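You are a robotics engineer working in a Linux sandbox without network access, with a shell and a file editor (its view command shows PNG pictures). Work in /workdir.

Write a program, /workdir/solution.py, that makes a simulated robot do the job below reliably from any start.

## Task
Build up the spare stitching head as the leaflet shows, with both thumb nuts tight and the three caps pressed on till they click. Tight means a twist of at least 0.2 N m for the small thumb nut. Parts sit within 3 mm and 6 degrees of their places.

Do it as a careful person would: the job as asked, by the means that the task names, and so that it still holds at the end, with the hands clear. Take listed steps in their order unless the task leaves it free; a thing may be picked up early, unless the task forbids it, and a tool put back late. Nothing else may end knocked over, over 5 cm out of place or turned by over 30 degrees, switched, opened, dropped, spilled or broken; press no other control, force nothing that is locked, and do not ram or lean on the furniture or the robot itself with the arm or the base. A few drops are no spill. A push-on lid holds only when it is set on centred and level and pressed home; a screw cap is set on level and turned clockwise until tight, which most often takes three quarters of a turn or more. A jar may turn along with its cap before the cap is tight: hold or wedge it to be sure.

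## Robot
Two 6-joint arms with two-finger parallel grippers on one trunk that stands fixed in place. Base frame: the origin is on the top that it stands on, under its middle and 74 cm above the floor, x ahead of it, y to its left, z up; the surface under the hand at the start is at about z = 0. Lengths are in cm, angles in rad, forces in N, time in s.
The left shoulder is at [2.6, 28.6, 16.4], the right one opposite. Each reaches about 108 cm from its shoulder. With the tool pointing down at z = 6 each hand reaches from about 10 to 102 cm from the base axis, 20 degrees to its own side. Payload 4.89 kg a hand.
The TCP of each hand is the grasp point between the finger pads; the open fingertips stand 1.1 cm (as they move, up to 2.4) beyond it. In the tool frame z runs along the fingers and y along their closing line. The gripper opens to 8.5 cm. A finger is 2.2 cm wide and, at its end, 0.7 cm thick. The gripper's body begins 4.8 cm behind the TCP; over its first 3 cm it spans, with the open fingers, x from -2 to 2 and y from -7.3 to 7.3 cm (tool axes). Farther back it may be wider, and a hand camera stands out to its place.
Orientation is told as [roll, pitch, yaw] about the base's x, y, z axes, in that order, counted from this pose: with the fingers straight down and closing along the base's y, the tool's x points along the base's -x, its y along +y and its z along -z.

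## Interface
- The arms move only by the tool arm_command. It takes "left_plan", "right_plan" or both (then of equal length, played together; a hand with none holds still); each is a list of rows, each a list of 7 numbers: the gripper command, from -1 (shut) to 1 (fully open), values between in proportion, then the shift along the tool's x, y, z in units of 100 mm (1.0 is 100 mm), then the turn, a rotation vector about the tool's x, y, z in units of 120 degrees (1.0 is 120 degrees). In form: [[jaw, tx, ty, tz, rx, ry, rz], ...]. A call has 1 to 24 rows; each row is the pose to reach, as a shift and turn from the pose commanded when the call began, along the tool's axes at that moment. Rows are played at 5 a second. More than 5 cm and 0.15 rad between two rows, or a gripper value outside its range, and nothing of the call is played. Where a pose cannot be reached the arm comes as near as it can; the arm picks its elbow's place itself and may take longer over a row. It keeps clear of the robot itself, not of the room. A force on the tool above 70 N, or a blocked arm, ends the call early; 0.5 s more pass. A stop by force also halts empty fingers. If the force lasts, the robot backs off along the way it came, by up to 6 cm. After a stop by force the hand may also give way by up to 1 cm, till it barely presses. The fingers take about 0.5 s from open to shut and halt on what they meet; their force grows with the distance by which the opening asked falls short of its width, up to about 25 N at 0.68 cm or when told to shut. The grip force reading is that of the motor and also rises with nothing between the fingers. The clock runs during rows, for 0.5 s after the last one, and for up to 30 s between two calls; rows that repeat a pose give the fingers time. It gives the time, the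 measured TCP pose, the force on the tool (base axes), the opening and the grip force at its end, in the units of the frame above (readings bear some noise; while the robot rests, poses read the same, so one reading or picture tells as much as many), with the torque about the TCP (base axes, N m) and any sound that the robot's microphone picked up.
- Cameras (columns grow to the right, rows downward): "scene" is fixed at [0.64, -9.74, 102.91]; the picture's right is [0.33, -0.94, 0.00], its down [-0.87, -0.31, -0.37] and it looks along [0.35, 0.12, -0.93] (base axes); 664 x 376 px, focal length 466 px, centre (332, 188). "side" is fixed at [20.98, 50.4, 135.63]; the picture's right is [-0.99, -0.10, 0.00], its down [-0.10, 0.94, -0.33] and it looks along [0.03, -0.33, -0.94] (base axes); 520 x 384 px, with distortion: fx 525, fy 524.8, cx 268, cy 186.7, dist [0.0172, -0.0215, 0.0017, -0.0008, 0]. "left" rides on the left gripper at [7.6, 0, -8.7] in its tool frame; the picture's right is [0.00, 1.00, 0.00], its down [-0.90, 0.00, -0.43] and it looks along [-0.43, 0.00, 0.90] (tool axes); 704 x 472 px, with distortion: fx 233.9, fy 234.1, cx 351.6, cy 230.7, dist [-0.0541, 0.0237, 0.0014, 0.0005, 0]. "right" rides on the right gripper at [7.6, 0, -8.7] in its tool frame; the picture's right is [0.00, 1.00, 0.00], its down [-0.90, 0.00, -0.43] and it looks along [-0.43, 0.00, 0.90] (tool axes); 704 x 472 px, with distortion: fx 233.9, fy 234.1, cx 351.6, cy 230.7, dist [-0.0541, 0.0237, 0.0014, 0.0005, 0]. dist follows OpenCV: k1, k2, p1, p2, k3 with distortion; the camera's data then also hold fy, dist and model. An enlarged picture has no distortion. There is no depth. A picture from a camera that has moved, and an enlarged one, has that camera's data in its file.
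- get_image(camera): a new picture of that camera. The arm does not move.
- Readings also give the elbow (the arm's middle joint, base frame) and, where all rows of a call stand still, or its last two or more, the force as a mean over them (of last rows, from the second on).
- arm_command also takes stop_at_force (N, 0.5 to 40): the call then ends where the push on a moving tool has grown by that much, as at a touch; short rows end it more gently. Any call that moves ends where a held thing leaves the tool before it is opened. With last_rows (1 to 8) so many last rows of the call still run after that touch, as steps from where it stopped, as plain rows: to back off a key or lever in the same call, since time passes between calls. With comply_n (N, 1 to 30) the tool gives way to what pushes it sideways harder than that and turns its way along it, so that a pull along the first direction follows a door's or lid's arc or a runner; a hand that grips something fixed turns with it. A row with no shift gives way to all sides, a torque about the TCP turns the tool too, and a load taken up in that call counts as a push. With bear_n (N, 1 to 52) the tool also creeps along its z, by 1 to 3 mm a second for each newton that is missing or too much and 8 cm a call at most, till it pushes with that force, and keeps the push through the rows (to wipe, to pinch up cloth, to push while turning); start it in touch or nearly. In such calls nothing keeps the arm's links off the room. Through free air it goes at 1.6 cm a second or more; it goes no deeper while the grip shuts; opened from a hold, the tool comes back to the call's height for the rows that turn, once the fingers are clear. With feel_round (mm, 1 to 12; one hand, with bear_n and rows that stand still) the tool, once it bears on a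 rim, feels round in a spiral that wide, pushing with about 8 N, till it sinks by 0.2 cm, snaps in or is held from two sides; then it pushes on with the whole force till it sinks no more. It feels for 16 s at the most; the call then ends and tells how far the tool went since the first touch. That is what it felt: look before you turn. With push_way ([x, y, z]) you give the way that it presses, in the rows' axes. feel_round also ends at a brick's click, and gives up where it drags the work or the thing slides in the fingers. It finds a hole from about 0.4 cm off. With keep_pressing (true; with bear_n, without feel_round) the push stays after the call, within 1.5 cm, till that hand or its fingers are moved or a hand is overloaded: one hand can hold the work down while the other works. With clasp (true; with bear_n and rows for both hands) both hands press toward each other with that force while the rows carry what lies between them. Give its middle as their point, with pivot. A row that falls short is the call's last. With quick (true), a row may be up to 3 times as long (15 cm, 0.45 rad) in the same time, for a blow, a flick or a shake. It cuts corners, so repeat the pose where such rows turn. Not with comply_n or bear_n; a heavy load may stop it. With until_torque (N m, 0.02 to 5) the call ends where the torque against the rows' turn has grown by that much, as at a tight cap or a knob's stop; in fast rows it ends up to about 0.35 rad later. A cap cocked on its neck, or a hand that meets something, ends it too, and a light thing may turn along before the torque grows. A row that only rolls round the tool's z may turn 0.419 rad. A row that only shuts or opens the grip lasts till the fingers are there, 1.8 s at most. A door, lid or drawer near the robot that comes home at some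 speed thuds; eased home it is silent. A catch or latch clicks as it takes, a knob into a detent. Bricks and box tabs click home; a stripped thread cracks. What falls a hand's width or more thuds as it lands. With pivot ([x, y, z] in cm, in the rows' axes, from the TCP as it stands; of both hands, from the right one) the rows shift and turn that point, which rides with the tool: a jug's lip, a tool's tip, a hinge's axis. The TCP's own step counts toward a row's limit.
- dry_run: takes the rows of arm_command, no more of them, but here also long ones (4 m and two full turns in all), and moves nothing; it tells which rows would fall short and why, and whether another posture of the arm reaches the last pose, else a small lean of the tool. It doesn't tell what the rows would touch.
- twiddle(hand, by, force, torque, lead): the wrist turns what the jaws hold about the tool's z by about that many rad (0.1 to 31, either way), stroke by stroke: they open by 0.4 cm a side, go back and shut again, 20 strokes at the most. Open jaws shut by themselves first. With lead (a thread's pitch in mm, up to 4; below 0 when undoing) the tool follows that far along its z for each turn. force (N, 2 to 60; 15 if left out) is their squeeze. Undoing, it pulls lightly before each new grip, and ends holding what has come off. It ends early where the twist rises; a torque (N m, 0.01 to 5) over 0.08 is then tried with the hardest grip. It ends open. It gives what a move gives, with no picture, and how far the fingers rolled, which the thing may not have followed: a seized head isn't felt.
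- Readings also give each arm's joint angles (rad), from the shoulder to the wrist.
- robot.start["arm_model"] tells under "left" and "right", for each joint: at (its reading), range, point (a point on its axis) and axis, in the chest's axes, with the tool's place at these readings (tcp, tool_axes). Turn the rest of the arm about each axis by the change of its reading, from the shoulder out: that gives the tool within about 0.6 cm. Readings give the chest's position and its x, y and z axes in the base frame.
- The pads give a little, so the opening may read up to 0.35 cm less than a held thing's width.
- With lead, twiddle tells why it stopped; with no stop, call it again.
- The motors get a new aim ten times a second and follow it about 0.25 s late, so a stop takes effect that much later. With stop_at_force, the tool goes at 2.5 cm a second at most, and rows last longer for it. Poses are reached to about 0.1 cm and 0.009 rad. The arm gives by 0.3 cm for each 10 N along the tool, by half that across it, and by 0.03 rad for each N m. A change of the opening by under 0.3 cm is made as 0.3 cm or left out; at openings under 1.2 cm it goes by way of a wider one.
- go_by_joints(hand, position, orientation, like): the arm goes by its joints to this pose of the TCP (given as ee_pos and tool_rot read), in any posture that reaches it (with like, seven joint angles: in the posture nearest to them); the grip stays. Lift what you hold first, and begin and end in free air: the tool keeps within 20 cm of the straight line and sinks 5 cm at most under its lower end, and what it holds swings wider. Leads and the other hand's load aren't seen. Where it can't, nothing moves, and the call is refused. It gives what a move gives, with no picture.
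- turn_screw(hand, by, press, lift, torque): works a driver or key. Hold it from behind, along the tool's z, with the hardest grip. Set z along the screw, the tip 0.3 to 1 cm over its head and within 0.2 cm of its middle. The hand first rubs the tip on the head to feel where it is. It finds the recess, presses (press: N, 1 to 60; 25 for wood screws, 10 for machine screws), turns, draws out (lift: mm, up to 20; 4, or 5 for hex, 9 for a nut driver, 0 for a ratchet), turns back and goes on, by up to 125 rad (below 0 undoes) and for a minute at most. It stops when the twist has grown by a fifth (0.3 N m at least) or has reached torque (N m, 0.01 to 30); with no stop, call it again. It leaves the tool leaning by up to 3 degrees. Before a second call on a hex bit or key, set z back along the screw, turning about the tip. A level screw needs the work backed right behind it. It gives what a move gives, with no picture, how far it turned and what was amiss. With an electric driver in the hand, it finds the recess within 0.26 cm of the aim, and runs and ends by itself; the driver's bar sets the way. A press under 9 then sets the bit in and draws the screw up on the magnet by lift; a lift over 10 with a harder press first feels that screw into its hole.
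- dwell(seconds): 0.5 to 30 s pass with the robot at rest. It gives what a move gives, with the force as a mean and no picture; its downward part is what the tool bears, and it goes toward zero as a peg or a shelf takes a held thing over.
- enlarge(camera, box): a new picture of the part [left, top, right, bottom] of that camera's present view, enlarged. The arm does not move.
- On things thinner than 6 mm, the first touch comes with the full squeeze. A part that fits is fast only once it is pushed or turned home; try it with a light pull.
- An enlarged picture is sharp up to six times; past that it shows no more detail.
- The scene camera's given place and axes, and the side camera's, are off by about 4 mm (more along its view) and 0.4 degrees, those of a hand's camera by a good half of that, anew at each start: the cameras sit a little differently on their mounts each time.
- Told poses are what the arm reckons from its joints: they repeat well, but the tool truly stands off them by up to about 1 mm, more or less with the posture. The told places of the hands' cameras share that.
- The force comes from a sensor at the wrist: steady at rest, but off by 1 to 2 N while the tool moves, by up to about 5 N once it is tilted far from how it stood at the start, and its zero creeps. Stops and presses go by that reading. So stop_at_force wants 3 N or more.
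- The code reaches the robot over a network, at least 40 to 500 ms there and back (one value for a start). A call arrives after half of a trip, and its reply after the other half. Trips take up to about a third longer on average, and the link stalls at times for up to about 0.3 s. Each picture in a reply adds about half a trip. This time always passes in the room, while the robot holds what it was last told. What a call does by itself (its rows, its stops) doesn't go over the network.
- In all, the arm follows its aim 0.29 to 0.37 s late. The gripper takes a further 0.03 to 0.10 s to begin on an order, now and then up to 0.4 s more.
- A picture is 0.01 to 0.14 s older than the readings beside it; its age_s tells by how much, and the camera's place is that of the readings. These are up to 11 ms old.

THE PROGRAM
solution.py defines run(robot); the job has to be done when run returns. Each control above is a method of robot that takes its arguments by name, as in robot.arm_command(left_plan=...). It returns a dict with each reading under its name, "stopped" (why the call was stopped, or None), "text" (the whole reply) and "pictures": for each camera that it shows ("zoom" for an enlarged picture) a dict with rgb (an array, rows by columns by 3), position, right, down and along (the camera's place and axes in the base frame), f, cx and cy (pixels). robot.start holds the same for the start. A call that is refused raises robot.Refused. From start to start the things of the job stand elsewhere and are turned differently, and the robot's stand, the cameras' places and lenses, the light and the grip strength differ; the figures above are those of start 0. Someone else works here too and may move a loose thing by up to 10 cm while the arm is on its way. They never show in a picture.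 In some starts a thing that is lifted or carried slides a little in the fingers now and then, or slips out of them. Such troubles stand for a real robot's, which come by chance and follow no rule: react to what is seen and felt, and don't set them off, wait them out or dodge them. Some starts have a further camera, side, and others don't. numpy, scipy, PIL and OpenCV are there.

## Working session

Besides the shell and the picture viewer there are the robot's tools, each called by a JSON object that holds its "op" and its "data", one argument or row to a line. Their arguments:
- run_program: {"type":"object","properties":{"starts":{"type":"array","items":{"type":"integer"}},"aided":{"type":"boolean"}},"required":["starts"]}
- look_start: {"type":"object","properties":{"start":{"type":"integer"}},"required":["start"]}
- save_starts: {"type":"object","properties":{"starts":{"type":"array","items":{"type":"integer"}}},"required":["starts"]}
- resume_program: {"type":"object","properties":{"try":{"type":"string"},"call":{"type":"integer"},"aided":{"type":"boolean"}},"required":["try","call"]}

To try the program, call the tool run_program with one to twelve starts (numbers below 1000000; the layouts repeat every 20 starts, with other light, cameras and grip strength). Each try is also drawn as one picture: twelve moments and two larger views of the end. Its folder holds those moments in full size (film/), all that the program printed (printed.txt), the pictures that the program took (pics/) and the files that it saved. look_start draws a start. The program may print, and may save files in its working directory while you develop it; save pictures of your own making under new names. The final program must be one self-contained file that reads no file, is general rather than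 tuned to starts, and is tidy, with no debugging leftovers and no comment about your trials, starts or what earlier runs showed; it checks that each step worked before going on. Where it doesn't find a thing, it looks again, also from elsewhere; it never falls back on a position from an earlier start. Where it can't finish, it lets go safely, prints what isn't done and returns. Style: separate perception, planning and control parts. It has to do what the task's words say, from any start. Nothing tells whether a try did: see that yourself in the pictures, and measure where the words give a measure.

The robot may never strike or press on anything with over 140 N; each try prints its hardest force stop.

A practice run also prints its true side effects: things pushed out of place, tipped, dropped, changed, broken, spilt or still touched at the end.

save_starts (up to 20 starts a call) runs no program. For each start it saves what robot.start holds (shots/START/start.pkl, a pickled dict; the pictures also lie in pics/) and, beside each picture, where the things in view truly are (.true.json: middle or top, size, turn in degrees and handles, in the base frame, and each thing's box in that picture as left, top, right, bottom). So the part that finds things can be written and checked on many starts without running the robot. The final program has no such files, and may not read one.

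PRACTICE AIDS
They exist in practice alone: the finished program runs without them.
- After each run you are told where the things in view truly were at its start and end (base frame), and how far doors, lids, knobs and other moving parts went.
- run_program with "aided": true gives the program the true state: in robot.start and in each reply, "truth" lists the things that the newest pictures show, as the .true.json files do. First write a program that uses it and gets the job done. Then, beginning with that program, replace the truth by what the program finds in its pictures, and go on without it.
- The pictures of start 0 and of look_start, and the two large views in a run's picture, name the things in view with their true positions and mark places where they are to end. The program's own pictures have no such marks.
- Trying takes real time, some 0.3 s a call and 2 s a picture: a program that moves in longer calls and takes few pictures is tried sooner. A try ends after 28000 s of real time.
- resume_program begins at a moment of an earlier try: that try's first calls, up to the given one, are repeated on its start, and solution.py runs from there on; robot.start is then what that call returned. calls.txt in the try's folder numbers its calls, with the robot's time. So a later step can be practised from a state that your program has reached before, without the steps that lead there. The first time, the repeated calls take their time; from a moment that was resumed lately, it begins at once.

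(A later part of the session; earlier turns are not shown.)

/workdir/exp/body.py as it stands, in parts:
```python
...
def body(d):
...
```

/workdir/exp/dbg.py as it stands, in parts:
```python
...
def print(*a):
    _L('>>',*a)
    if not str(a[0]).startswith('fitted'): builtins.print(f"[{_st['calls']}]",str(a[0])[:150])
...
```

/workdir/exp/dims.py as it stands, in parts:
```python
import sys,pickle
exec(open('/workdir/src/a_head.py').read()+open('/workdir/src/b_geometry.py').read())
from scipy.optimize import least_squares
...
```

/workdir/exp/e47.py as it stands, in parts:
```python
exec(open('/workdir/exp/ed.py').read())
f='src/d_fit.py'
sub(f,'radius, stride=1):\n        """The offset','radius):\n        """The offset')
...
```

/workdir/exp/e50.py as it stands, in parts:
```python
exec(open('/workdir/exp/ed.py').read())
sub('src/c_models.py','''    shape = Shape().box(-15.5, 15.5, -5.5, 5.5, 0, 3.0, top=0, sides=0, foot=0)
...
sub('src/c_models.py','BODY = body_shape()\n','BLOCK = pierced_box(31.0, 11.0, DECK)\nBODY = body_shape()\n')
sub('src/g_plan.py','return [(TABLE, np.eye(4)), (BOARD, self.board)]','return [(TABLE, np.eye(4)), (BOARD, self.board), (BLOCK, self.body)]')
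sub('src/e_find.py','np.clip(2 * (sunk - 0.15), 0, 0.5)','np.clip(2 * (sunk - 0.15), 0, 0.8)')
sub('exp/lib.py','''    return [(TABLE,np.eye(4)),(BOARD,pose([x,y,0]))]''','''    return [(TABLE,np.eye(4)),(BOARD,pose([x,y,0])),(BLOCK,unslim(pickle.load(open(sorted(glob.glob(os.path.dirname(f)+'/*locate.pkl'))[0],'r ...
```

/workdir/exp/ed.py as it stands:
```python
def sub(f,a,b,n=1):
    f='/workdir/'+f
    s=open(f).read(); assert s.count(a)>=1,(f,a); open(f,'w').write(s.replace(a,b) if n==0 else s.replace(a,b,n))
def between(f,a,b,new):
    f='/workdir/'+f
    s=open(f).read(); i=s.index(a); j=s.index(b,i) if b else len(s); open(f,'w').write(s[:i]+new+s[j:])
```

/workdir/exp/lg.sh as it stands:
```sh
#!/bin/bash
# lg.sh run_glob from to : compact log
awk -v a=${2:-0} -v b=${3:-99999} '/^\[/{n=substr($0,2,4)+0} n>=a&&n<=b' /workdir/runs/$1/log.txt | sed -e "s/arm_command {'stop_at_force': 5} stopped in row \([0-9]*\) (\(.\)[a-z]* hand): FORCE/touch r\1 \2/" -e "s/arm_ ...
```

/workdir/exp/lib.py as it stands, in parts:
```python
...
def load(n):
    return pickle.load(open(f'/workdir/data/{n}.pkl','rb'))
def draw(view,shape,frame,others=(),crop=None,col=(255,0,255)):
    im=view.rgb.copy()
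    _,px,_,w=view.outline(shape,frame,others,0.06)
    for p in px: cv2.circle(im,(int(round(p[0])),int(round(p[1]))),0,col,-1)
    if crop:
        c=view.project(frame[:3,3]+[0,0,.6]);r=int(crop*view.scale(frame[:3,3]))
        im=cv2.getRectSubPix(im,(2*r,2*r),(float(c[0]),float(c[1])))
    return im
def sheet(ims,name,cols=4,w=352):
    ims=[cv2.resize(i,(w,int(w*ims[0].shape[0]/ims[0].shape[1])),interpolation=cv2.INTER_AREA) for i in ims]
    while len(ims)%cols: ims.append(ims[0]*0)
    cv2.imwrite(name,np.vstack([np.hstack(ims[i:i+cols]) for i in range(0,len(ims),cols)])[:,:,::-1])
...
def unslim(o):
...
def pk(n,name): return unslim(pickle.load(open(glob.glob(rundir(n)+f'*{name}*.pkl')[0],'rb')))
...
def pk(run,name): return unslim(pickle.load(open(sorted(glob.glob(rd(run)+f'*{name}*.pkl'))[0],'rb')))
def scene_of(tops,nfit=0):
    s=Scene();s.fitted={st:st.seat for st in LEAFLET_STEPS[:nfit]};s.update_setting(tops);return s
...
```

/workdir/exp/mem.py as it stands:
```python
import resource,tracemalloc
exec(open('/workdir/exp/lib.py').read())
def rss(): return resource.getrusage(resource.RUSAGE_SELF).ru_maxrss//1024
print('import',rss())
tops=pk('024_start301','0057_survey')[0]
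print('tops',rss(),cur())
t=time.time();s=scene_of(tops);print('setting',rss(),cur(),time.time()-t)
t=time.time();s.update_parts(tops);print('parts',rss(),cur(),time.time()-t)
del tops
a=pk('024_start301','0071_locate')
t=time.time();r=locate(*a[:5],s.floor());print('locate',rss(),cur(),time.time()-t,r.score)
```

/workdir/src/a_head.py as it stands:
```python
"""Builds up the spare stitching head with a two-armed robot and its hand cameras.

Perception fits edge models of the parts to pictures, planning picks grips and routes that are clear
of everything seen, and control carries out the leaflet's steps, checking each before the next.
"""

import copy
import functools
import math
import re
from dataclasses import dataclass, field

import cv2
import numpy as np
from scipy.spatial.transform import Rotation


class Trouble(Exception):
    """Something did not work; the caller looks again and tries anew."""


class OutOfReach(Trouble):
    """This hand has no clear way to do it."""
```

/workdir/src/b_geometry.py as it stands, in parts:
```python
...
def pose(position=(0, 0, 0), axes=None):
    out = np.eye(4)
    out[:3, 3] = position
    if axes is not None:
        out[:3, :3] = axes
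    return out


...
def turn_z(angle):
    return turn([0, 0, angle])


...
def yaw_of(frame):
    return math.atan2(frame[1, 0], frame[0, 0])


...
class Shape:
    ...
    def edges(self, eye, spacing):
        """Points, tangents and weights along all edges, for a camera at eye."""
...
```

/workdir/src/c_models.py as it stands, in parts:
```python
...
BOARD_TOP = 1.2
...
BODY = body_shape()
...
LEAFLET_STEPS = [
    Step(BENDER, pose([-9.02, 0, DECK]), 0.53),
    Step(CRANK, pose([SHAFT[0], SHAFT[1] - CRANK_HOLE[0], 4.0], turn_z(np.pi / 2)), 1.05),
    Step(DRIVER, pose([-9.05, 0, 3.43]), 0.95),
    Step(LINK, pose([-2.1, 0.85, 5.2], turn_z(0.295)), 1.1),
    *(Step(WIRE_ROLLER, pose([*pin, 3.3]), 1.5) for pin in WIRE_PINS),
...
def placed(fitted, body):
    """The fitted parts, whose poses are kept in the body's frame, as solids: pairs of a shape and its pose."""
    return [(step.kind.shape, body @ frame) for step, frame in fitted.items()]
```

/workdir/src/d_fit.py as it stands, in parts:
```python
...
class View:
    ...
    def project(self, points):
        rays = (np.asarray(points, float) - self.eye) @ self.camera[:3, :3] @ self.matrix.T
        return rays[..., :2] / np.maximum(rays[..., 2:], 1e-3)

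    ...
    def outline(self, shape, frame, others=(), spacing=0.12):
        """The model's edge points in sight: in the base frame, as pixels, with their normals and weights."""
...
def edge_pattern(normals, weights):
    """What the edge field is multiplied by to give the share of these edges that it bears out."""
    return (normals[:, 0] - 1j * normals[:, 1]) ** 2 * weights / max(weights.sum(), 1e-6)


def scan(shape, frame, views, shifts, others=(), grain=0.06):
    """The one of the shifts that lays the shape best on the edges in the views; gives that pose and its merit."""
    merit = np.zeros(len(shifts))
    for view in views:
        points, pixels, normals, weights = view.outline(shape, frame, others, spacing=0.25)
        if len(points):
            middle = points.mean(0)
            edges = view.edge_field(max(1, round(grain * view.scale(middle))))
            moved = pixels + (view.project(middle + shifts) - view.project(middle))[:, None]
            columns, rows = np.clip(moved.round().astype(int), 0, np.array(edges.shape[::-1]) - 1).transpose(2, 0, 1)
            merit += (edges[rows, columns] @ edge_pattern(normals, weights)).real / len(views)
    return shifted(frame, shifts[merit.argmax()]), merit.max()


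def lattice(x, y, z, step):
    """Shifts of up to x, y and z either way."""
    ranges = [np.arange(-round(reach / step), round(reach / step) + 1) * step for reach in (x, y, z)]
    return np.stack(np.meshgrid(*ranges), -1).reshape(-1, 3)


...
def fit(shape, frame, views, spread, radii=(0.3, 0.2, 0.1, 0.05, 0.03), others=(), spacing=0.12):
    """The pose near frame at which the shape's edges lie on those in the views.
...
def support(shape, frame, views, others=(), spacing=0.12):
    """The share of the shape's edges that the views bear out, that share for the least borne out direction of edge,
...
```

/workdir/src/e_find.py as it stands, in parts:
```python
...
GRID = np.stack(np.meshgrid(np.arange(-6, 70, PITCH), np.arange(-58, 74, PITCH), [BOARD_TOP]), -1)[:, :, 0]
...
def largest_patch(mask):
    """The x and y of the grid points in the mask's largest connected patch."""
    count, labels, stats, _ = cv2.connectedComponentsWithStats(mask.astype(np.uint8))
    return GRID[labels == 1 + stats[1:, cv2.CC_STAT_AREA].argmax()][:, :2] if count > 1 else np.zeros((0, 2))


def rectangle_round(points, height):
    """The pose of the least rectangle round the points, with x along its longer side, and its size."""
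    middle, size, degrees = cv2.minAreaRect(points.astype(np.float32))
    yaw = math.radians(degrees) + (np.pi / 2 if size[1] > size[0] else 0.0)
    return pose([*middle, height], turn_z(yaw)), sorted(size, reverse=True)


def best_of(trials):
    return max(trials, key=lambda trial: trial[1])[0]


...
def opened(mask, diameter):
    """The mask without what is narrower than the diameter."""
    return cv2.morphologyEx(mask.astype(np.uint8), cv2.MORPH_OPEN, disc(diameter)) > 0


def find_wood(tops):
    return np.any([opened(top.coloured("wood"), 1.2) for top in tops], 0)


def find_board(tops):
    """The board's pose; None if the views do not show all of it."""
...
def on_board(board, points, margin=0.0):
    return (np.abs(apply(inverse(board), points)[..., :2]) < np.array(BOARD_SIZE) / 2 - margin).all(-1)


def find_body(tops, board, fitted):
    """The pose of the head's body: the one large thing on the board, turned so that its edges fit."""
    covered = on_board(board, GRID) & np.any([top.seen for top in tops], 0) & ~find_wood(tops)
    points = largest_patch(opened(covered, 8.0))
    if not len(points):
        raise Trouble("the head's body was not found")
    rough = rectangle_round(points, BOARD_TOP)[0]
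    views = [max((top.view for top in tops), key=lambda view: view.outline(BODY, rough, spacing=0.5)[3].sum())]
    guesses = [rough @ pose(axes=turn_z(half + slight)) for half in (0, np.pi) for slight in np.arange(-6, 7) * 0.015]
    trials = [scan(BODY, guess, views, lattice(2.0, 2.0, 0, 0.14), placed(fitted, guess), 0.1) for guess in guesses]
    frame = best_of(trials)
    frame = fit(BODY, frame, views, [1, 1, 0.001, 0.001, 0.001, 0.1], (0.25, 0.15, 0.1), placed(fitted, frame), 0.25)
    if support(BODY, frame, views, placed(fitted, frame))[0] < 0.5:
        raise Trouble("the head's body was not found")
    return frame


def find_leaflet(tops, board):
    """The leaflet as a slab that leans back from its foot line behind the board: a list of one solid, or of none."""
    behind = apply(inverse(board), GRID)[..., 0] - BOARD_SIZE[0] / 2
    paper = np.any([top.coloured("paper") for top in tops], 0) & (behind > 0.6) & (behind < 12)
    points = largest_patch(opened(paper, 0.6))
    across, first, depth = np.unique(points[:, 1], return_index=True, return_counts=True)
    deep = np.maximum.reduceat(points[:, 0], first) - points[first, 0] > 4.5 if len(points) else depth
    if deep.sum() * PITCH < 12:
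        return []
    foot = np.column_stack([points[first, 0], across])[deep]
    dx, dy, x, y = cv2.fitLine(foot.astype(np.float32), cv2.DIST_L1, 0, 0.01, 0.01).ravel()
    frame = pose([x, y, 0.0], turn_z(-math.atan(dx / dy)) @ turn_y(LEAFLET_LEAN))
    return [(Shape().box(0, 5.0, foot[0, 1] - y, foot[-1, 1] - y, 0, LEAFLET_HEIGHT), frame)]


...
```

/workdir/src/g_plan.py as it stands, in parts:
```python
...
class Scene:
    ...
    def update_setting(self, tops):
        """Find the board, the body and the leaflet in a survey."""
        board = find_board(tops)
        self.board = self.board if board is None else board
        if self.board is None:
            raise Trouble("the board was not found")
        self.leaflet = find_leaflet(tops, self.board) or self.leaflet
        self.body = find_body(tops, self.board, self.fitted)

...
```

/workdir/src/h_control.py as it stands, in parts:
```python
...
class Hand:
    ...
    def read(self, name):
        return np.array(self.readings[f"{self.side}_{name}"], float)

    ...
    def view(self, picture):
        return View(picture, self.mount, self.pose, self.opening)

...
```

```bash
cd /workdir; python3 - <<'E'
exec(open('/workdir/exp/ed.py').read())
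sub('src/d_fit.py','''            moved = pixels + (view.project(middle + shifts) - view.project(middle))[:, None]
            columns, rows = np.clip(moved.round().astype(int), 0, np.array(edges.shape[::-1]) - 1).transpose(2, 0, 1)
            merit += (edges[rows, columns] @ edge_pattern(normals, weights)).real / len(views)
''','''            moves, pattern = view.project(middle + shifts) - view.project(middle), edge_pattern(normals, weights)
            for batch in np.array_split(np.arange(len(shifts)), 1 + len(shifts) // 400):
                moved = np.clip((pixels + moves[batch, None]).round().astype(int), 0, np.array(edges.shape[::-1]) - 1)
                merit[batch] += (edges[moved[..., 1], moved[..., 0]] @ pattern).real / len(views)
''')
E
cat exp/ed.py; OMP_NUM_THREADS=1 timeout 500 python3 exp/mem.py
cat > exp/fb.py <<'E'
exec(open('/workdir/exp/lib.py').read())
run,name,nfit=sys.argv[1],sys.argv[2],int(sys.argv[3])
tops=pk(run,name)[0]
board=find_board(tops);print(board[:2,3])
fitted={st:st.seat for st in LEAFLET_STEPS[:nfit]}
covered = on_board(board, GRID) & np.any([top.seen for top in tops], 0) & ~find_wood(tops)
points = largest_patch(opened(covered, 8.0))
rough,size = rectangle_round(points, BOARD_TOP);print(rough[:2,3],np.degrees(yaw_of(rough)),size)
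ims=[]
for top in tops:
    views=[top.view]
    guesses = [rough @ pose(axes=turn_z(half + slight)) for half in (0, np.pi) for slight in np.arange(-6, 7) * 0.015]
    trials = [scan(BODY, guess, views, lattice(2.0, 2.0, 0, 0.14), placed(fitted, guess), 0.1) for guess in guesses]
    frame = best_of(trials)
    frame = fit(BODY, frame, views, [1, 1, 0.001, 0.001, 0.001, 0.1], (0.25, 0.15, 0.1), placed(fitted, frame), 0.25)
    sp=support(BODY, frame, views, placed(fitted, frame))
    print(top.view.eye,round(top.view.outline(BODY, rough, spacing=0.5)[3].sum()),frame[:2,3],round(np.degrees(yaw_of(frame)),1),round(max(t[1] for t in trials),2),np.array(sp))
    ims.append(draw(top.view,BODY,frame,placed(fitted,frame)))
m=np.dstack([covered*255,opened(covered,8.0)*255,covered*0]).astype(np.uint8)
ims.append(cv2.resize(m.transpose(1,0,2)[::-1,::-1],(704,472)))
sheet(ims,'/workdir/v/fb.png',3,480)
E
OMP_NUM_THREADS=1 python3 exp/fb.py 024_start301 0308 6; W=200 exp/lg.sh 024_start301 20 60;  W=200 exp/lg.sh 024_start301 270 320
```

```text
def sub(f,a,b,n=1):
    f='/workdir/'+f
    s=open(f).read(); assert s.count(a)>=1,(f,a); open(f,'w').write(s.replace(a,b) if n==0 else s.replace(a,b,n))
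def between(f,a,b,new):
    f='/workdir/'+f
    s=open(f).read(); i=s.index(a); j=s.index(b,i) if b else len(s); open(f,'w').write(s[:i]+new+s[j:])
import 99
tops 251 215
setting 251 237 0.9779391288757324
parts 292 263 23.982107877731323
locate 292 205 1.253357172012329 0.8240137031417442
[37.05 13.02]
[32.62  5.9 ] 90.0 [17.399999618530273, 10.650001525878906]
[ 41.1  -30.67  53.39] 37 [33.12  6.81] -93.4 0.11 [ 0.25  0.14 12.85]
[27.01 -0.71 53.44] 325 [31.62  7.88] -91.7 0.1 [ 0.23  0.14 81.27]
[15.47 13.19 53.14] 79 [31.55  6.56] -87.9 0.21 [ 0.3   0.16 36.66]
[41.48  1.13 53.18] 345 [31.77  7.88] -91.8 0.11 [ 0.25  0.12 94.16]
[43.43 31.11 53.12] 207 [32.13  7.97] -90.2 0.17 [ 0.35  0.21 62.06]
[27.41 31.11 53.07] 154 [32.24  7.92] -89.6 0.18 [ 0.33  0.23 54.24]
[ 27] setting [36.9 12.87] [32.02 12.96 1.2 ] 0.82
[ 40] calibrate 0.86 [32.18 13. 1.2 ] [ 0.16 0.36 -0.01] [0.1 0.14 0.08]
[ 57] calibrate 0.83 [32.03 13.05 1.2 ] [ 0.24 0.02 -0.3 ] [ 0.01 -0.13 -0.15]
[ 57] survey body [32.03 13.05 1.2 ] -90 leaf [(array([54.84, 4.92]), array([-11.02, 30.68]))] 
bender bar 51.1,43.0 0.83 t4; crank arm 41.7,10.4 0.95 t1; crank cap 40.1,-4.7 0.96 t0; drive link 27.1,40.1 0.97 t4; driver bar 40.0,46.5 0.83 t2; face plate 33.6,40.1 0.86 t3; feed roller 48.8,-5.0 
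[ 276] inspect wire roller [ 0.02 -0.02 0.04] 0.2 0.95 538
[ 276] >> fitted the wire roller
[ 284] locate wire roller [26.99 28.53 6.37] moved [-0.81 0.56 1.44] tilt 86 score 0.14
[ 284] >> the wire roller is not where it was seen; looking again
[ 308] >> the head's body was not found; looking again
```

View /workdir/v/fb.png

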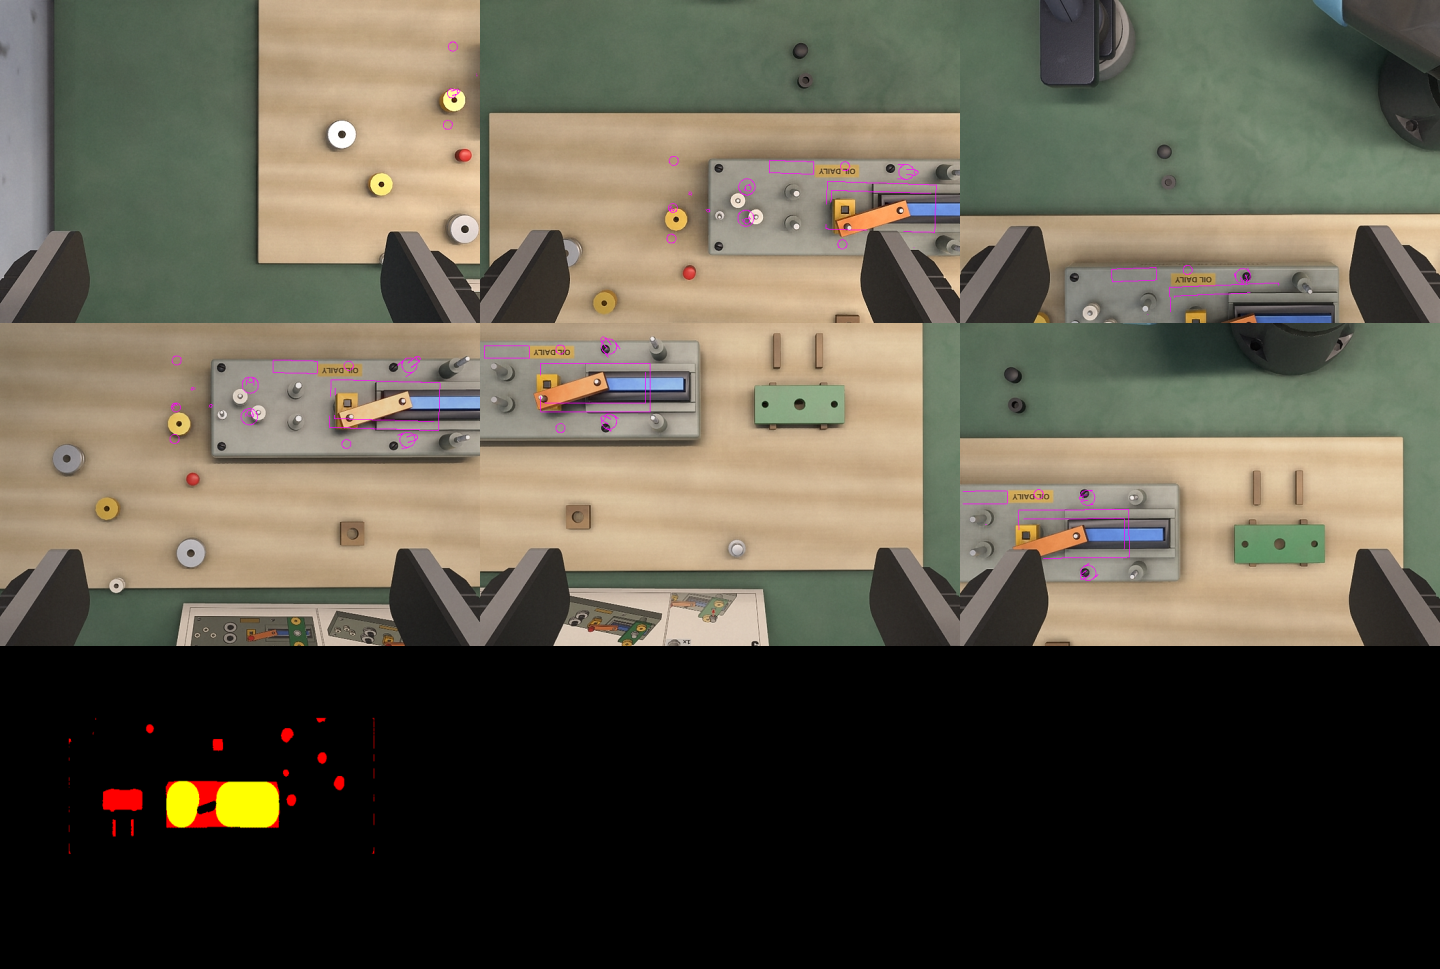

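```bash
cd /workdir; python3 - <<'E'
exec(open('/workdir/exp/ed.py').read())
between('src/e_find.py','def find_body','def find_leaflet','''def find_body(tops, board, fitted, last):
    """The pose of the head's body: where it last was, or else as the one large thing on the board."""
    covered = on_board(board, GRID) & np.any([top.seen for top in tops], 0) & ~find_wood(tops)
    points = largest_patch(opened(binary_fill_holes(opened(covered, 2.0)), 8.0))
    guesses = [] if last is None else [last]
    if len(points):
        rough = rectangle_round(points, BOARD_TOP)[0]
        guesses += [rough @ pose(axes=turn_z(half + step * 0.015)) for half in (0, np.pi) for step in range(-6, 7)]
    if guesses:
        views = [max((top.view for top in tops), key=lambda view: view.outline(BODY, guesses[-1], (), 0.5)[3].sum())]
        shifts = lattice(2.0, 2.0, 0, 0.14)
        frame = best_of([scan(BODY, guess, views, shifts, placed(fitted, guess), 0.1) for guess in guesses])
        others = placed(fitted, frame)
        frame = fit(BODY, frame, views, [1, 1, 0.001, 0.001, 0.001, 0.1], (0.25, 0.15, 0.1), others, 0.25)
        if support(BODY, frame, views, others)[0] > 0.5:
            return frame
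    raise Trouble("the head's body was not found")


''')
sub('src/a_head.py','from scipy.spatial','from scipy.ndimage import binary_fill_holes\nfrom scipy.spatial')
sub('src/g_plan.py','find_body(tops, self.board, self.fitted)','find_body(tops, self.board, self.fitted, self.body)')
E
cat > exp/fb2.py <<'E'
exec(open('/workdir/exp/lib.py').read())
import re,os
for f in sorted(glob.glob('/workdir/runs/02[14]*/*setting.pkl')):
    call=int(os.path.basename(f)[:4]);d=os.path.dirname(f)
    if '301' in d and call>360: continue
    nfit=sum(1 for l in open(d+'/log.txt') if '>> fitted' in l and int(l[1:5])<=call)
    if nfit==0: continue
    tops=unslim(pickle.load(open(f,'rb')))[0]
    try:
        s=scene_of(tops,nfit)
        v=[max((top.view for top in tops), key=lambda view: view.outline(BODY, s.body, spacing=0.5)[3].sum())]
        print(f[14:],nfit,s.body[:2,3],round(np.degrees(yaw_of(s.body)),1),[round(support(BODY,s.body,[t.view],placed(s.fitted,s.body))[0],2) for t in tops])
    except Trouble as e: print(f[14:],nfit,e)
E
OMP_NUM_THREADS=1 timeout 550 python3 exp/fb2.py
```

```text
021_start200/0316_setting.pkl 6 [27.07  8.05] -90.0 [np.float64(0.45), np.float64(0.35), np.float64(0.47), np.float64(0.43), np.float64(0.84), np.float64(0.47), np.float64(0.8)]
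021_start200/0462_setting.pkl 8 [27.09  8.07] -90.1 [np.float64(0.92), np.float64(0.78), np.float64(0.83), np.float64(0.46), np.float64(0.37), np.float64(0.28)]
021_start203/0175_setting.pkl 2 [31.99 13.  ] -89.8 [np.float64(0.52), np.float64(0.84), np.float64(0.58), np.float64(0.48), 0.0, np.float64(0.44)]
021_start203/0399_setting.pkl 7 [32.13 13.02] -90.2 [np.float64(0.76), np.float64(0.83), np.float64(0.68), np.float64(0.43), np.float64(0.73), np.float64(0.72)]
021_start203/0671_setting.pkl 13 [32.01 13.01] -89.9 [np.float64(0.78), np.float64(0.83), np.float64(0.5), np.float64(0.53), np.float64(0.54), np.float64(0.46)]
021_start203/0763_setting.pkl 14 [32.14 13.06] -90.2 [np.float64(0.59), np.float64(0.44), np.float64(0.52), np.float64(0.8), np.float64(0.76), np.float64(0.85)]
021_start203/0819_setting.pkl 14 [31.97 13.03] -90.0 [0.0, np.float64(0.39), np.float64(0.54), np.float64(0.86), np.float64(0.41), np.float64(0.59)]
021_start203/0850_setting.pkl 14 [32.13 13.04] -90.2 [np.float64(0.77), np.float64(0.53), np.float64(0.8), np.float64(0.85), np.float64(0.68), np.float64(0.87)]
021_start203/0881_setting.pkl 14 [32.03 13.  ] -90.0 [np.float64(0.63), np.float64(0.62), np.float64(0.84), np.float64(0.84), np.float64(0.57), np.float64(0.58)]
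021_start203/0915_setting.pkl 14 [32.13 13.03] -90.2 [np.float64(0.69), np.float64(0.84), np.float64(0.77), np.float64(0.49), np.float64(0.76), np.float64(0.83)]
021_start203/0946_setting.pkl 14 [31.96 13.  ] -90.0 [np.float64(0.34), np.float64(0.87), np.float64(0.57), np.float64(0.29), 0.0, np.float64(0.34)]
021_start203/0977_setting.pkl 14 [32.12 13.03] -90.3 [np.float64(0.71), np.float64(0.87), np.float64(0.7), np.float64(0.48), np.float64(0.84), np.float64(0.83)]
021_start203/1008_setting.pkl 14 [32.06 12.99] -90.0 [np.float64(0.79), np.float64(0.85), np.float64(0.78), np.float64(0.75), np.float64(0.68), np.float64(0.66)]
021_start203/1039_setting.pkl 14 [32.16 13.08] -90.1 [np.float64(0.88), np.float64(0.84), np.float64(0.76), np.float64(0.33), np.float64(0.65), np.float64(0.73)]
021_start203/1070_setting.pkl 14 [31.98 13.  ] -89.9 [np.float64(0.47), np.float64(0.86), np.float64(0.43), np.float64(0.38), 0.0, np.float64(0.36)]
021_start203/1101_setting.pkl 14 [32.12 13.05] -90.3 [np.float64(0.72), np.float64(0.86), np.float64(0.74), np.float64(0.49), np.float64(0.88), np.float64(0.85)]
021_start203/1132_setting.pkl 14 [32.03 13.01] -90.0 [np.float64(0.61), np.float64(0.84), np.float64(0.63), np.float64(0.64), np.float64(0.62), np.float64(0.61)]
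021_start203/1163_setting.pkl 14 [32.12 13.06] -90.2 [np.float64(0.68), np.float64(0.86), np.float64(0.78), np.float64(0.37), np.float64(0.74), np.float64(0.84)]
021_start203/1194_setting.pkl 14 [32.   13.01] -90.0 [np.float64(0.7), np.float64(0.86), np.float64(0.58), np.float64(0.39), 0.0, np.float64(0.34)]
021_start203/1225_setting.pkl 14 [32.11 13.04] -90.3 [np.float64(0.68), np.float64(0.89), np.float64(0.77), np.float64(0.67), np.float64(0.85), np.float64(0.88)]
021_start212/0220_setting.pkl 3 [32.1  13.16] -90.2 [0.0, np.float64(0.52), np.float64(0.6), np.float64(0.85), np.float64(0.49), np.float64(0.49)]
021_start212/0401_setting.pkl 7 [32.08 12.94] -90.2 [np.float64(0.5), np.float64(0.83), np.float64(0.62), np.float64(0.47), np.float64(0.21), np.float64(0.28)]
021_start212/0561_setting.pkl 10 [32.07 13.12] -90.3 [np.float64(0.53), np.float64(0.57), np.float64(0.71), np.float64(0.87), np.float64(0.38), np.float64(0.45)]
021_start212/0603_setting.pkl 10 [32.1  12.95] -90.2 [np.float64(0.72), np.float64(0.59), np.float64(0.19), np.float64(0.35), np.float64(0.55), np.float64(0.88)]
021_start215/0317_setting.pkl 6 [31.97 12.9 ] -89.9 [0.0, np.float64(0.59), np.float64(0.72), np.float64(0.84), np.float64(0.79), np.float64(0.57)]
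021_start215/0681_setting.pkl 14 [32.05 12.99] -90.1 [np.float64(0.69), np.float64(0.83), np.float64(0.8), np.float64(0.62), np.float64(0.7), np.float64(0.78)]
021_start215/0725_setting.pkl 14 [32.   12.92] -90.0 [np.float64(0.49), np.float64(0.77), np.float64(0.75), np.float64(0.88), np.float64(0.86), np.float64(0.83)]
021_start215/0769_setting.pkl 14 [32.02 12.99] -90.1 [np.float64(0.74), np.float64(0.84), np.float64(0.84), np.float64(0.7), np.float64(0.73), np.float64(0.81)]
021_start215/0813_setting.pkl 14 [32.01 12.9 ] -89.9 [0.0, np.float64(0.71), np.float64(0.9), np.float64(0.91), np.float64(0.85), np.float64(0.8)]
021_start215/0857_setting.pkl 14 [32.04 12.99] -90.1 [np.float64(0.77), np.float64(0.86), np.float64(0.84), np.float64(0.73), np.float64(0.89), np.float64(0.75)]
021_start217/0330_setting.pkl 6 [26.95  7.91] -90.1 [np.float64(0.93), np.float64(0.81), np.float64(0.81), np.float64(0.82), np.float64(0.69), np.float64(0.73), np.float64(0.62)]
021_start218/0133_setting.pkl 1 [27.1   2.89] -90.1 [np.float64(0.91), np.float64(0.86), np.float64(0.85), np.float64(0.7), np.float64(0.66), np.float64(0.69), np.float64(0.78)]
021_start218/0460_setting.pkl 9 [27.07  2.89] -90.1 [np.float64(0.96), np.float64(0.85), np.float64(0.85), np.float64(0.77), np.float64(0.61), 0.0]
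021_start235/0618_setting.pkl 14 [32.08 13.03] -90.0 [0.0, np.float64(0.76), np.float64(0.91), np.float64(0.91), np.float64(0.88), np.float64(0.8)]
021_start235/0662_setting.pkl 14 [32.12 12.91] -90.1 [np.float64(0.77), np.float64(0.88), np.float64(0.76), np.float64(0.76), np.float64(0.9), np.float64(0.88)]
021_start235/0706_setting.pkl 14 [32.09 13.02] -90.0 [np.float64(0.8), np.float64(0.74), np.float64(0.94), np.float64(0.9), np.float64(0.84), np.float64(0.85)]
021_start235/0737_setting.pkl 14 [32.12 12.93] -90.0 [np.float64(0.71), np.float64(0.66), np.float64(0.86), np.float64(0.85), np.float64(0.9), np.float64(0.87)]
021_start235/0781_setting.pkl 14 [32.07 13.04] -90.0 [np.float64(0.85), np.float64(0.91), np.float64(0.81), np.float64(0.8), 0.0, np.float64(0.79)]
024_start300/0329_setting.pkl 6 [27.04  7.97] -89.8 [np.float64(0.41), np.float64(0.46), np.float64(0.75), np.float64(0.65), np.float64(0.66), np.float64(0.88), np.float64(0.85)]
024_start300/0664_setting.pkl 12 [27.02  7.95] -89.9 [np.float64(0.95), np.float64(0.88), np.float64(0.87), np.float64(0.64), np.float64(0.55), np.float64(0.77)]
024_start300/0814_setting.pkl 15 [27.14  7.98] -90.2 [np.float64(0.8), np.float64(0.54), np.float64(0.75), np.float64(0.87), np.float64(0.55), np.float64(0.64)]
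024_start301/0308_setting.pkl 6 [32.14 13.03] -90.0 [0.0, np.float64(0.47), np.float64(0.85), np.float64(0.87), np.float64(0.81), np.float64(0.83)]
024_start301/0331_setting.pkl 6 [32.03 13.09] -90.0 [np.float64(0.26), np.float64(0.44), np.float64(0.45), np.float64(0.41), np.float64(0.77), np.float64(0.83)]
024_start301/0354_setting.pkl 6 [32.18 13.01] -90.0 [np.float64(0.45), np.float64(0.32), np.float64(0.77), np.float64(0.83), np.float64(0.87), np.float64(0.83)]
024_start309/0182_setting.pkl 2 [31.96  2.87] -90.0 [np.float64(0.86), np.float64(0.84), np.float64(0.78), np.float64(0.8), np.float64(0.39), np.float64(0.29), np.float64(0.3)]
024_start309/0656_setting.pkl 13 [32.23  3.01] -89.8 [np.float64(0.12), np.float64(0.41), 0.0, 0.0, np.float64(0.61), np.float64(0.82), np.float64(0.85)]
024_start310/0234_setting.pkl 3 [27.03 12.96] -89.8 [0.0, np.float64(0.83), np.float64(0.4), np.float64(0.87), np.float64(0.33), np.float64(0.3)]
024_start310/0322_setting.pkl 3 [27.02 12.91] -89.9 [np.float64(0.28), np.float64(0.72), np.float64(0.31), np.float64(0.81), np.float64(0.85)]
024_start310/0409_setting.pkl 3 [27.11 12.93] -89.8 [np.float64(0.33), np.float64(0.83), np.float64(0.53), np.float64(0.41), np.float64(0.39), np.float64(0.68)]
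024_start310/0496_setting.pkl 3 [27.   12.94] -90.0 [np.float64(0.31), np.float64(0.76), np.float64(0.22), np.float64(0.31), np.float64(0.96), np.float64(0.86)]
024_start310/0583_setting.pkl 3 [27.03 12.92] -89.8 [np.float64(0.37), np.float64(0.87), np.float64(0.35), np.float64(0.32), 0.0, np.float64(0.83)]
024_start311/0317_setting.pkl 6 [26.9   2.83] -90.2 [np.float64(0.46), np.float64(0.65), np.float64(0.82), np.float64(0.22), np.float64(0.37), np.float64(0.3), np.float64(0.17)]
024_start311/0567_setting.pkl 10 [26.87  2.79] -90.3 [np.float64(0.42), np.float64(0.74), np.float64(0.87), np.float64(0.2), np.float64(0.23), 0.0]
024_start311/0663_setting.pkl 10 [27.04  3.01] -89.9 [np.float64(0.59), np.float64(0.38), np.float64(0.33), np.float64(0.59), np.float64(0.86), np.float64(0.81), np.float64(0.64)]
024_start311/0757_setting.pkl 10 [26.89  2.8 ] -90.3 [np.float64(0.55), np.float64(0.8), np.float64(0.88), np.float64(0.17), np.float64(0.37), np.float64(0.35), np.float64(0.22)]
024_start311/0849_setting.pkl 10 [26.91  2.79] -90.3 [np.float64(0.47), np.float64(0.6), np.float64(0.86), np.float64(0.21), np.float64(0.48), np.float64(0.42), np.float64(0.19)]
024_start311/0942_setting.pkl 10 [26.84  2.78] -90.3 [np.float64(0.42), np.float64(0.45), np.float64(0.87), np.float64(0.23), np.float64(0.21), 0.0]
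024_start313/0324_setting.pkl 6 [32.26 12.89] -90.1 [0.0, np.float64(0.51), np.float64(0.88), np.float64(0.87), np.float64(0.8), np.float64(0.81)]
024_start313/0347_setting.pkl 6 [32.09 12.83] -90.3 [np.float64(0.31), np.float64(0.35), np.float64(0.79), np.float64(0.65), np.float64(0.55), np.float64(0.81)]
024_start314/0289_setting.pkl 5 [32.11 13.07] -89.9 [0.0, np.float64(0.33), np.float64(0.81), np.float64(0.83), np.float64(0.73), np.float64(0.77)]
```

```bash
cd /workdir; grep -n "neither" runs/024_start310/log.txt | head -3; grep -n "neither" runs/024_start311/log.txt | head -3; W=230 exp/lg.sh 024_start310 160 260 | uniq -f2 -c | head -70
```

```text
90:[ 302] >> neither hand can get at the drive link; looking again
138:[ 386] >> neither hand can get at the drive link; looking again
186:[ 473] >> neither hand can get at the drive link; looking again
145:[ 543] >> neither hand can get at the roller cap; looking again
197:[ 636] >> neither hand can get at the roller cap; looking again
247:[ 730] >> neither hand can get at the roller cap; looking again
      1 [ 165] picked left gap 2.8 cost -1.64 lean 0 op 1.41 F 38.6 held [-0.06 0. 2.61]
      1 [ 169] measure_hold [0.11 0.11 0.14] [ 0.01 3.47 -0.23] 0.82
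      1 [ 170] measure_body [0.06 0.02 0.01] 0.76
      1 [ 174] measure_hold [ 0.02 -0.01 0.03] [0. 0. 0.] 0.85
      1 [ 175] measure_body [-0.01 0.01 -0. ] 0.78
      1 [ 177] touch r20 l
      1 [ 178] feel [-0.14, -0.08, -0.26] ok
      1 [ 178] inserted [ 0.08 -0.07 0.03]
      1 [ 188] inspect driver bar [ 0.11 -0.09 -0.06] 1.1 0.79 510
      1 [ 188] >> fitted the driver bar
      1 [ 202] locate drive link [22.04 39.99 2.26] moved [0.06 0.02 0.66] tilt 0 score 0.81
      1 [ 210] arm_command {} stopped in row 7 (right hand): the held thing left the tool
      1 [ 210] >> the right hand did not get there: stopped in row 7 (right hand): the held thing left the tool; the commanded pose is now the measured one; looking again
      1 [ 234] setting [32.1 12.95] [27.02 12.96 1.2 ] 0.4
      1 [ 234] survey body [27.02 12.96 1.2 ] -90 leaf [(array([49.35, 7.16]), array([-15.21, 27.39]))] 
      1 crank cap 45.6,30.1 0.97 t1; drive link 21.7,40.1 0.96 t3; face plate 28.6,40.1 0.89 t3; feed roller 45.9,-8.7 0.80 t1; feed roller 49.5,-18.8 0.80 t25; roller cap 11.0,9.7 0.97 t2; roller cap 12.8,-18.9 0.95 t2; swivel's holder 4
      1 [ 246] locate drive link [21.69 40.03 2.23] moved [ 0. -0.07 0.64] tilt 0 score 0.81
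      1 [ 247] dry right hand would fall short: row 5 (row 5: the arm would meet the robot's body; short by 0.4 cm and 0.0 rad; no clear posture reaches the last pose fr
      1 [ 248] dry right hand would fall short: row 22 (row 22: the arm would meet the robot's body; short by 0.4 cm and 0.0 rad; no clear posture reaches the last pose 
      1 [ 254] dry left hand would fall short: row 13, 14 (row 13: the arm would meet the robot's body; short by 3.7 cm and 0.0 rad; no clear posture reaches the last po
      1 [ 255] dry left hand would fall short: row 19, 20 (row 19: the arm would meet the robot's body; short by 4.1 cm and 0.035 rad; no clear posture reaches the last 
      1 [ 256] dry left hand would fall short: row 13, 14 (row 13: the arm would meet the robot's body; short by 3.2 cm and 0.035 rad; no clear posture reaches the last 
      1 [ 257] dry left hand would fall short: row 18, 19, 20 (row 18: the arm would meet the robot's body; short by 1.6 cm and 0.035 rad; no clear posture reaches the l
      1 [ 258] dry left hand would fall short: row 13, 14 (row 13: the arm would meet the robot's body; short by 3.4 cm and 0.087 rad; no clear posture reaches the last 
      1 [ 259] dry left hand would fall short: row 19, 20, 21 (row 19: the arm would meet the robot's body; short by 1.8 cm and 0.07 rad; no clear posture reaches the la
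      1 [ 260] dry left hand would fall short: row 12, 13, 14 (row 12: the arm would meet the robot's body; short by 1.7 cm and 0.017 rad; no clear posture reaches the l
```

```bash
cd /workdir; W=190 exp/lg.sh 024_start311 470 545 | cut -c1-190 | head -50; grep -n "^49[0-9] " runs/024_start311/calls.txt; ls runs/024_start311/film
```

```text
[ 470] touch r11 l
[ 471] arm_command {'bear_n': 25} heard: snap
[ 472] pressed 25 [28.9 -2.87 10.02] True
[ 481] inspect roller cap [0.07 0. 0.1 ] 1.0 0.58 920
[ 481] >> fitted the roller cap
[ 489] locate roller cap [ 15.05 -29.87 0.67] moved [0.3 0.11 0.07] tilt 0 score 0.67
[ 490] dry left hand would fall short: row 10 (row 10: the arm would meet the robot's body; short by 2.5 cm and 0.0 rad; no clear posture reaches the last pose f
[ 491] dry left hand would fall short: row 22 (row 22: the arm would meet the robot's body; short by 2.5 cm and 0.0 rad; no clear posture reaches the last pose f
[ 492] dry left hand would fall short: row 21 (row 21: the arm would meet the robot's body; short by 2.5 cm and 0.0 rad; no clear posture reaches the last pose f
[ 493] dry left hand would fall short: row 22 (row 22: the arm would meet the robot's body; short by 2.5 cm and 0.0 rad; no clear posture reaches the last pose f
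[ 495] arm_command {} the right upper arm leant on something, up to 11 N
[ 499] dry right hand would fall short: row 13, 14 (row 13: the arm would meet the robot's body; short by 4.1 cm and 0.0 rad; no clear posture reaches the last p
[ 500] dry right hand would fall short: row 17, 18, 19 (row 17: the arm would meet the robot's body; short by 0.7 cm and 0.0 rad; no clear posture reaches the la
[ 501] dry right hand would fall short: row 13, 14 (row 13: the arm would meet the robot's body; short by 4.0 cm and 0.052 rad; no clear posture reaches the last
[ 502] dry right hand would fall short: row 18, 19 (row 18: the arm would meet the robot's body; short by 4.2 cm and 0.105 rad; no clear posture reaches the last
[ 503] dry right hand would fall short: row 12, 13, 14 (row 12: the arm would meet the robot's body; short by 1.0 cm and 0.017 rad; no clear posture reaches the 
[ 504] dry right hand would fall short: row 18, 19 (row 18: the arm would meet the robot's body; short by 3.6 cm and 0.017 rad; no clear posture reaches the last
[ 505] dry right hand would fall short: row 13, 14 (row 13: the arm would meet the robot's body; short by 2.2 cm and 0.0 rad; no clear posture reaches the last p
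[ 506] dry right hand would fall short: row 18, 19 (row 18: the arm would meet the robot's body; short by 2.0 cm and 0.017 rad; no clear posture reaches the last
[ 507] dry right hand would fall short: row 12, 13, 14 (row 12: the arm would meet the robot's body; short by 1.6 cm and 0.035 rad; no clear posture reaches the 
[ 508] dry right hand would fall short: row 19, 20, 21 (row 19: the arm would meet the robot's body; short by 1.4 cm and 0.052 rad; no clear posture reaches the 
[ 509] dry right hand would fall short: row 12, 13, 14 (row 12: the arm would meet the robot's body; short by 2.7 cm and 0.052 rad; no clear posture reaches the 
[ 510] dry right hand would fall short: row 17, 18, 19 (row 17: the arm would meet the robot's body; short by 1.0 cm and 0.017 rad; no clear posture reaches the 
[ 511] dry right hand would fall short: row 14, 15 (row 14: the arm would meet the robot's body; short by 2.9 cm and 0.035 rad; no clear posture reaches the last
[ 512] dry right hand would fall short: row 18, 19 (row 18: the arm would meet the robot's body; short by 3.5 cm and 0.017 rad; no clear posture reaches the last
[ 517] dry right hand would fall short: row 2, 3, 4, 5, 6, 7, 8, 9, 10 (row 2: the arm would meet the robot's body; short by 0.8 cm and 0.122 rad; no clear postu
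[ 518] dry right hand would fall short: row 19, 20, 21 (row 19: the arm would meet the robot's body; short by 0.8 cm and 0.0 rad; no clear posture reaches the la
[ 519] dry right hand would fall short: row 2, 3, 4, 5, 6, 7, 8, 9, 10, 11, 12, 13, 14, 15, 16, 17 (row 2: the arm would meet the robot's body; short by 0.2 cm a
[ 520] dry right hand would fall short: row 18, 19, 20 (row 18: the arm would meet the robot's body; short by 1.4 cm and 0.052 rad; no clear posture reaches the 
[ 521] dry right hand would fall short: row 2, 3, 4, 5, 6, 7, 8, 9, 10, 11, 12, 13, 14 (row 2: the arm would meet the robot's body; short by 0.4 cm and 0.105 rad
[ 522] dry right hand would fall short: row 19, 20, 21 (row 19: the arm would meet the robot's body; short by 1.2 cm and 0.017 rad; no clear posture reaches the 
[ 523] dry right hand would fall short: row 2, 3, 4, 5, 6, 7, 8, 9, 10, 11, 12, 13, 14 (row 2: the arm would meet the robot's body; short by 0.4 cm and 0.105 rad
[ 524] dry right hand would fall short: row 19, 20 (row 19: the arm would meet the robot's body; short by 3.7 cm and 0.07 rad; no clear posture reaches the last 
[ 525] dry right hand would fall short: row 3, 4, 5, 6, 7, 8, 9, 10, 11, 12, 13, 14 (row 3: the arm would meet the robot's body; short by 0.3 cm and 0.087 rad; n
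[ 526] dry right hand would fall short: row 21, 22 (row 21: the arm would meet the robot's body; short by 3.8 cm and 0.279 rad; no clear posture reaches the last
[ 527] dry right hand would fall short: row 3, 4, 5, 6, 7, 8, 9, 10, 11, 12, 13, 14, 15, 16, 17 (row 3: the arm would meet the robot's body; short by 0.2 cm and 
[ 528] dry right hand would fall short: row 20, 21, 22 (row 20: the arm would meet the robot's body; short by 1.1 cm and 0.087 rad; no clear posture reaches the 
[ 529] dry right hand would fall short: row 2, 3, 4, 5, 6, 7, 8, 9, 10, 11, 12, 13, 14, 15, 16, 17 (row 2: the arm would meet the robot's body; short by 0.2 cm a
[ 530] dry right hand would fall short: row 19, 20 (row 19: the arm would meet the robot's body; short by 2.3 cm and 0.087 rad; no clear posture reaches the last
[ 531] dry right hand would fall short: row 2, 3, 4, 5, 6, 7, 8, 9, 10, 11, 12, 13, 14, 15, 16, 17, 18, 19, 20, 21 (row 2: the arm would meet the robot's body; s
[ 532] dry right hand would fall short: row 20, 21, 22 (row 20: the arm would meet the robot's body; short by 2.5 cm and 0.122 rad; no clear posture reaches the 
[ 533] dry right hand would fall short: row 3, 4, 5, 6, 7, 8, 9, 10, 11, 12, 13, 14, 15, 16, 17 (row 3: the arm would meet the robot's body; short by 0.4 cm and 
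[ 534] dry right hand would fall short: row 20, 21, 22 (row 20: the arm would meet the robot's body; short by 2.5 cm and 0.209 rad; no clear posture reaches the 
[ 535] dry right hand would fall short: row 2, 3, 4, 5, 6, 7, 8, 9, 10, 11, 12, 13, 14, 15, 16, 17, 18, 19, 20, 21 (row 2: the arm would meet the robot's body; s
[ 536] dry right hand would fall short: row 21, 22 (row 21: the arm would meet the robot's body; short by 1.1 cm and 0.052 rad; no clear posture reaches the last
[ 537] dry right hand would fall short: row 2, 3, 4, 5, 6, 7, 8, 9, 10, 11, 12, 13, 14, 15, 16, 17, 18, 19, 20, 21, 22 (row 2: the arm would meet the robot's bod
[ 539] dry right hand would fall short: row 2, 3, 4, 5, 6, 7, 8, 9, 10, 11, 12, 13, 14, 15, 16, 17, 18, 19, 20, 21, 22 (row 2: the arm would meet the robot's bod
[ 543] locate roller cap [ 14.88 -29.97 0.64] moved [-0.17 -0.1 -0.03] tilt 0 score 0.65
[ 543] >> neither hand can get at the roller cap; looking again
490:490 854.4 s dry_run
491:491 854.7 s dry_run
492:492 855.0 s dry_run
493:493 855.4 s dry_run
494:494 857.8 s dry_run
495:495 862.9 s arm_command
496:496 865.6 s arm_command
497:497 870.0 s arm_command
498:498 874.4 s arm_command
499:499 874.7 s dry_run
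00_0s.png
01_44s.png
02_83s.png
03_180s.png
04_251s.png
05_350s.png
06_483s.png
07_670s.png
08_870s.png
09_1079s.png
10_1265s.png
11_1472s.png
```

View /workdir/runs/024_start311/film.png

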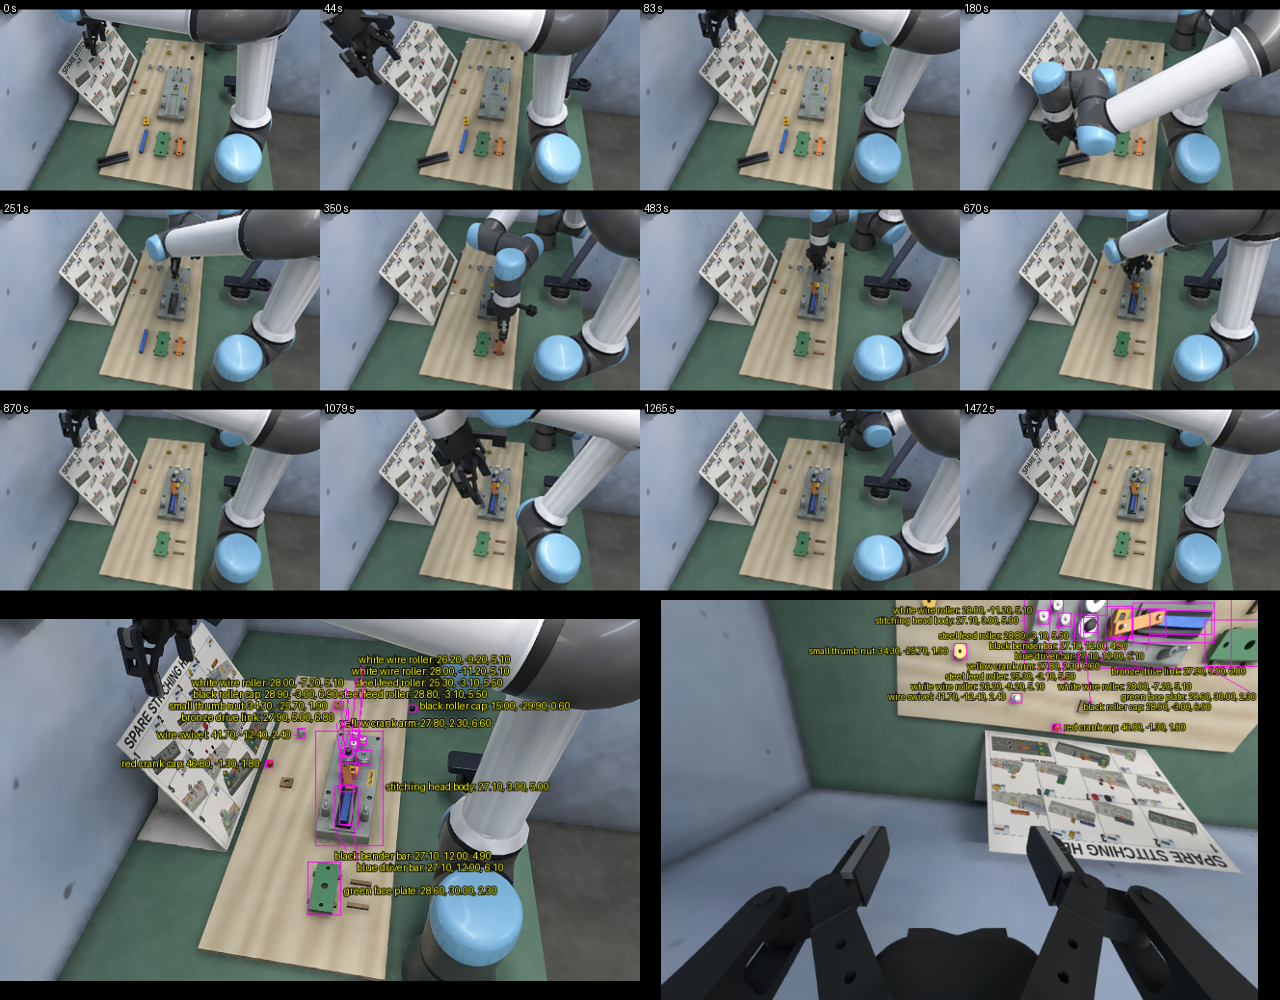

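```bash
cd /workdir; grep -l "leant" runs/*/log.txt; grep -h "leant" runs/*/log.txt | cut -c1-160 | head -20; sed -n '486,499p' runs/024_start311/calls.txt; ls runs/024_start311/pics | sed -n 1,5p; ls runs/024_start311/pics | wc -l; python3 - <<'E'
import pickle,numpy as np
np.set_printoptions(precision=2,suppress=True)
s=pickle.load(open('/workdir/shots/0/start.pkl','rb'))
m=s['arm_model']['right']
for k in m: print(k,np.array(m[k]))
E
```

```text
runs/024_start311/log.txt
[ 495]    arm_command {} the right upper arm leant on something, up to 11 N
486 846.0 s dry_run
487 846.3 s dry_run
488 850.1 s arm_command
489 850.4 s enlarge
490 854.4 s dry_run
491 854.7 s dry_run
492 855.0 s dry_run
493 855.4 s dry_run
494 857.8 s dry_run
495 862.9 s arm_command
496 865.6 s arm_command
497 870.0 s arm_command
498 874.4 s arm_command
499 874.7 s dry_run
000_left.json
000_left.png
000_right.json
000_right.png
000_scene.json
294
at [ 0.06 -0.08  0.    1.87  1.79  1.57  0.06]
range [[-2.97  2.97]
 [-1.66  1.95]
 [ 0.    0.  ]
 [ 0.03  2.86]
 [-1.15  4.76]
 [-2.97  2.97]
 [-3.05  3.05]]
point [[  6.   -42.     0.  ]
 [  5.12 -28.23   0.  ]
 [  5.12 -28.23   0.  ]
 [  2.49 -41.52  42.36]
 [ 40.69 -39.07  33.93]
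 [ 39.88 -26.4   33.93]
 [ 49.85 -25.76  23.93]]
axis [[ 0.    0.    1.  ]
 [-0.06  1.    0.  ]
 [ 0.    0.    0.  ]
 [-0.06  1.    0.  ]
 [ 0.06 -1.    0.  ]
 [-1.   -0.06  0.  ]
 [-0.    0.   -1.  ]]
slides [False False False False False False False]
tcp [ 49.85 -25.75   9.72]
tool_axes [[-1. -0.  0.]
 [-0.  1.  0.]
 [-0.  0. -1.]]
```

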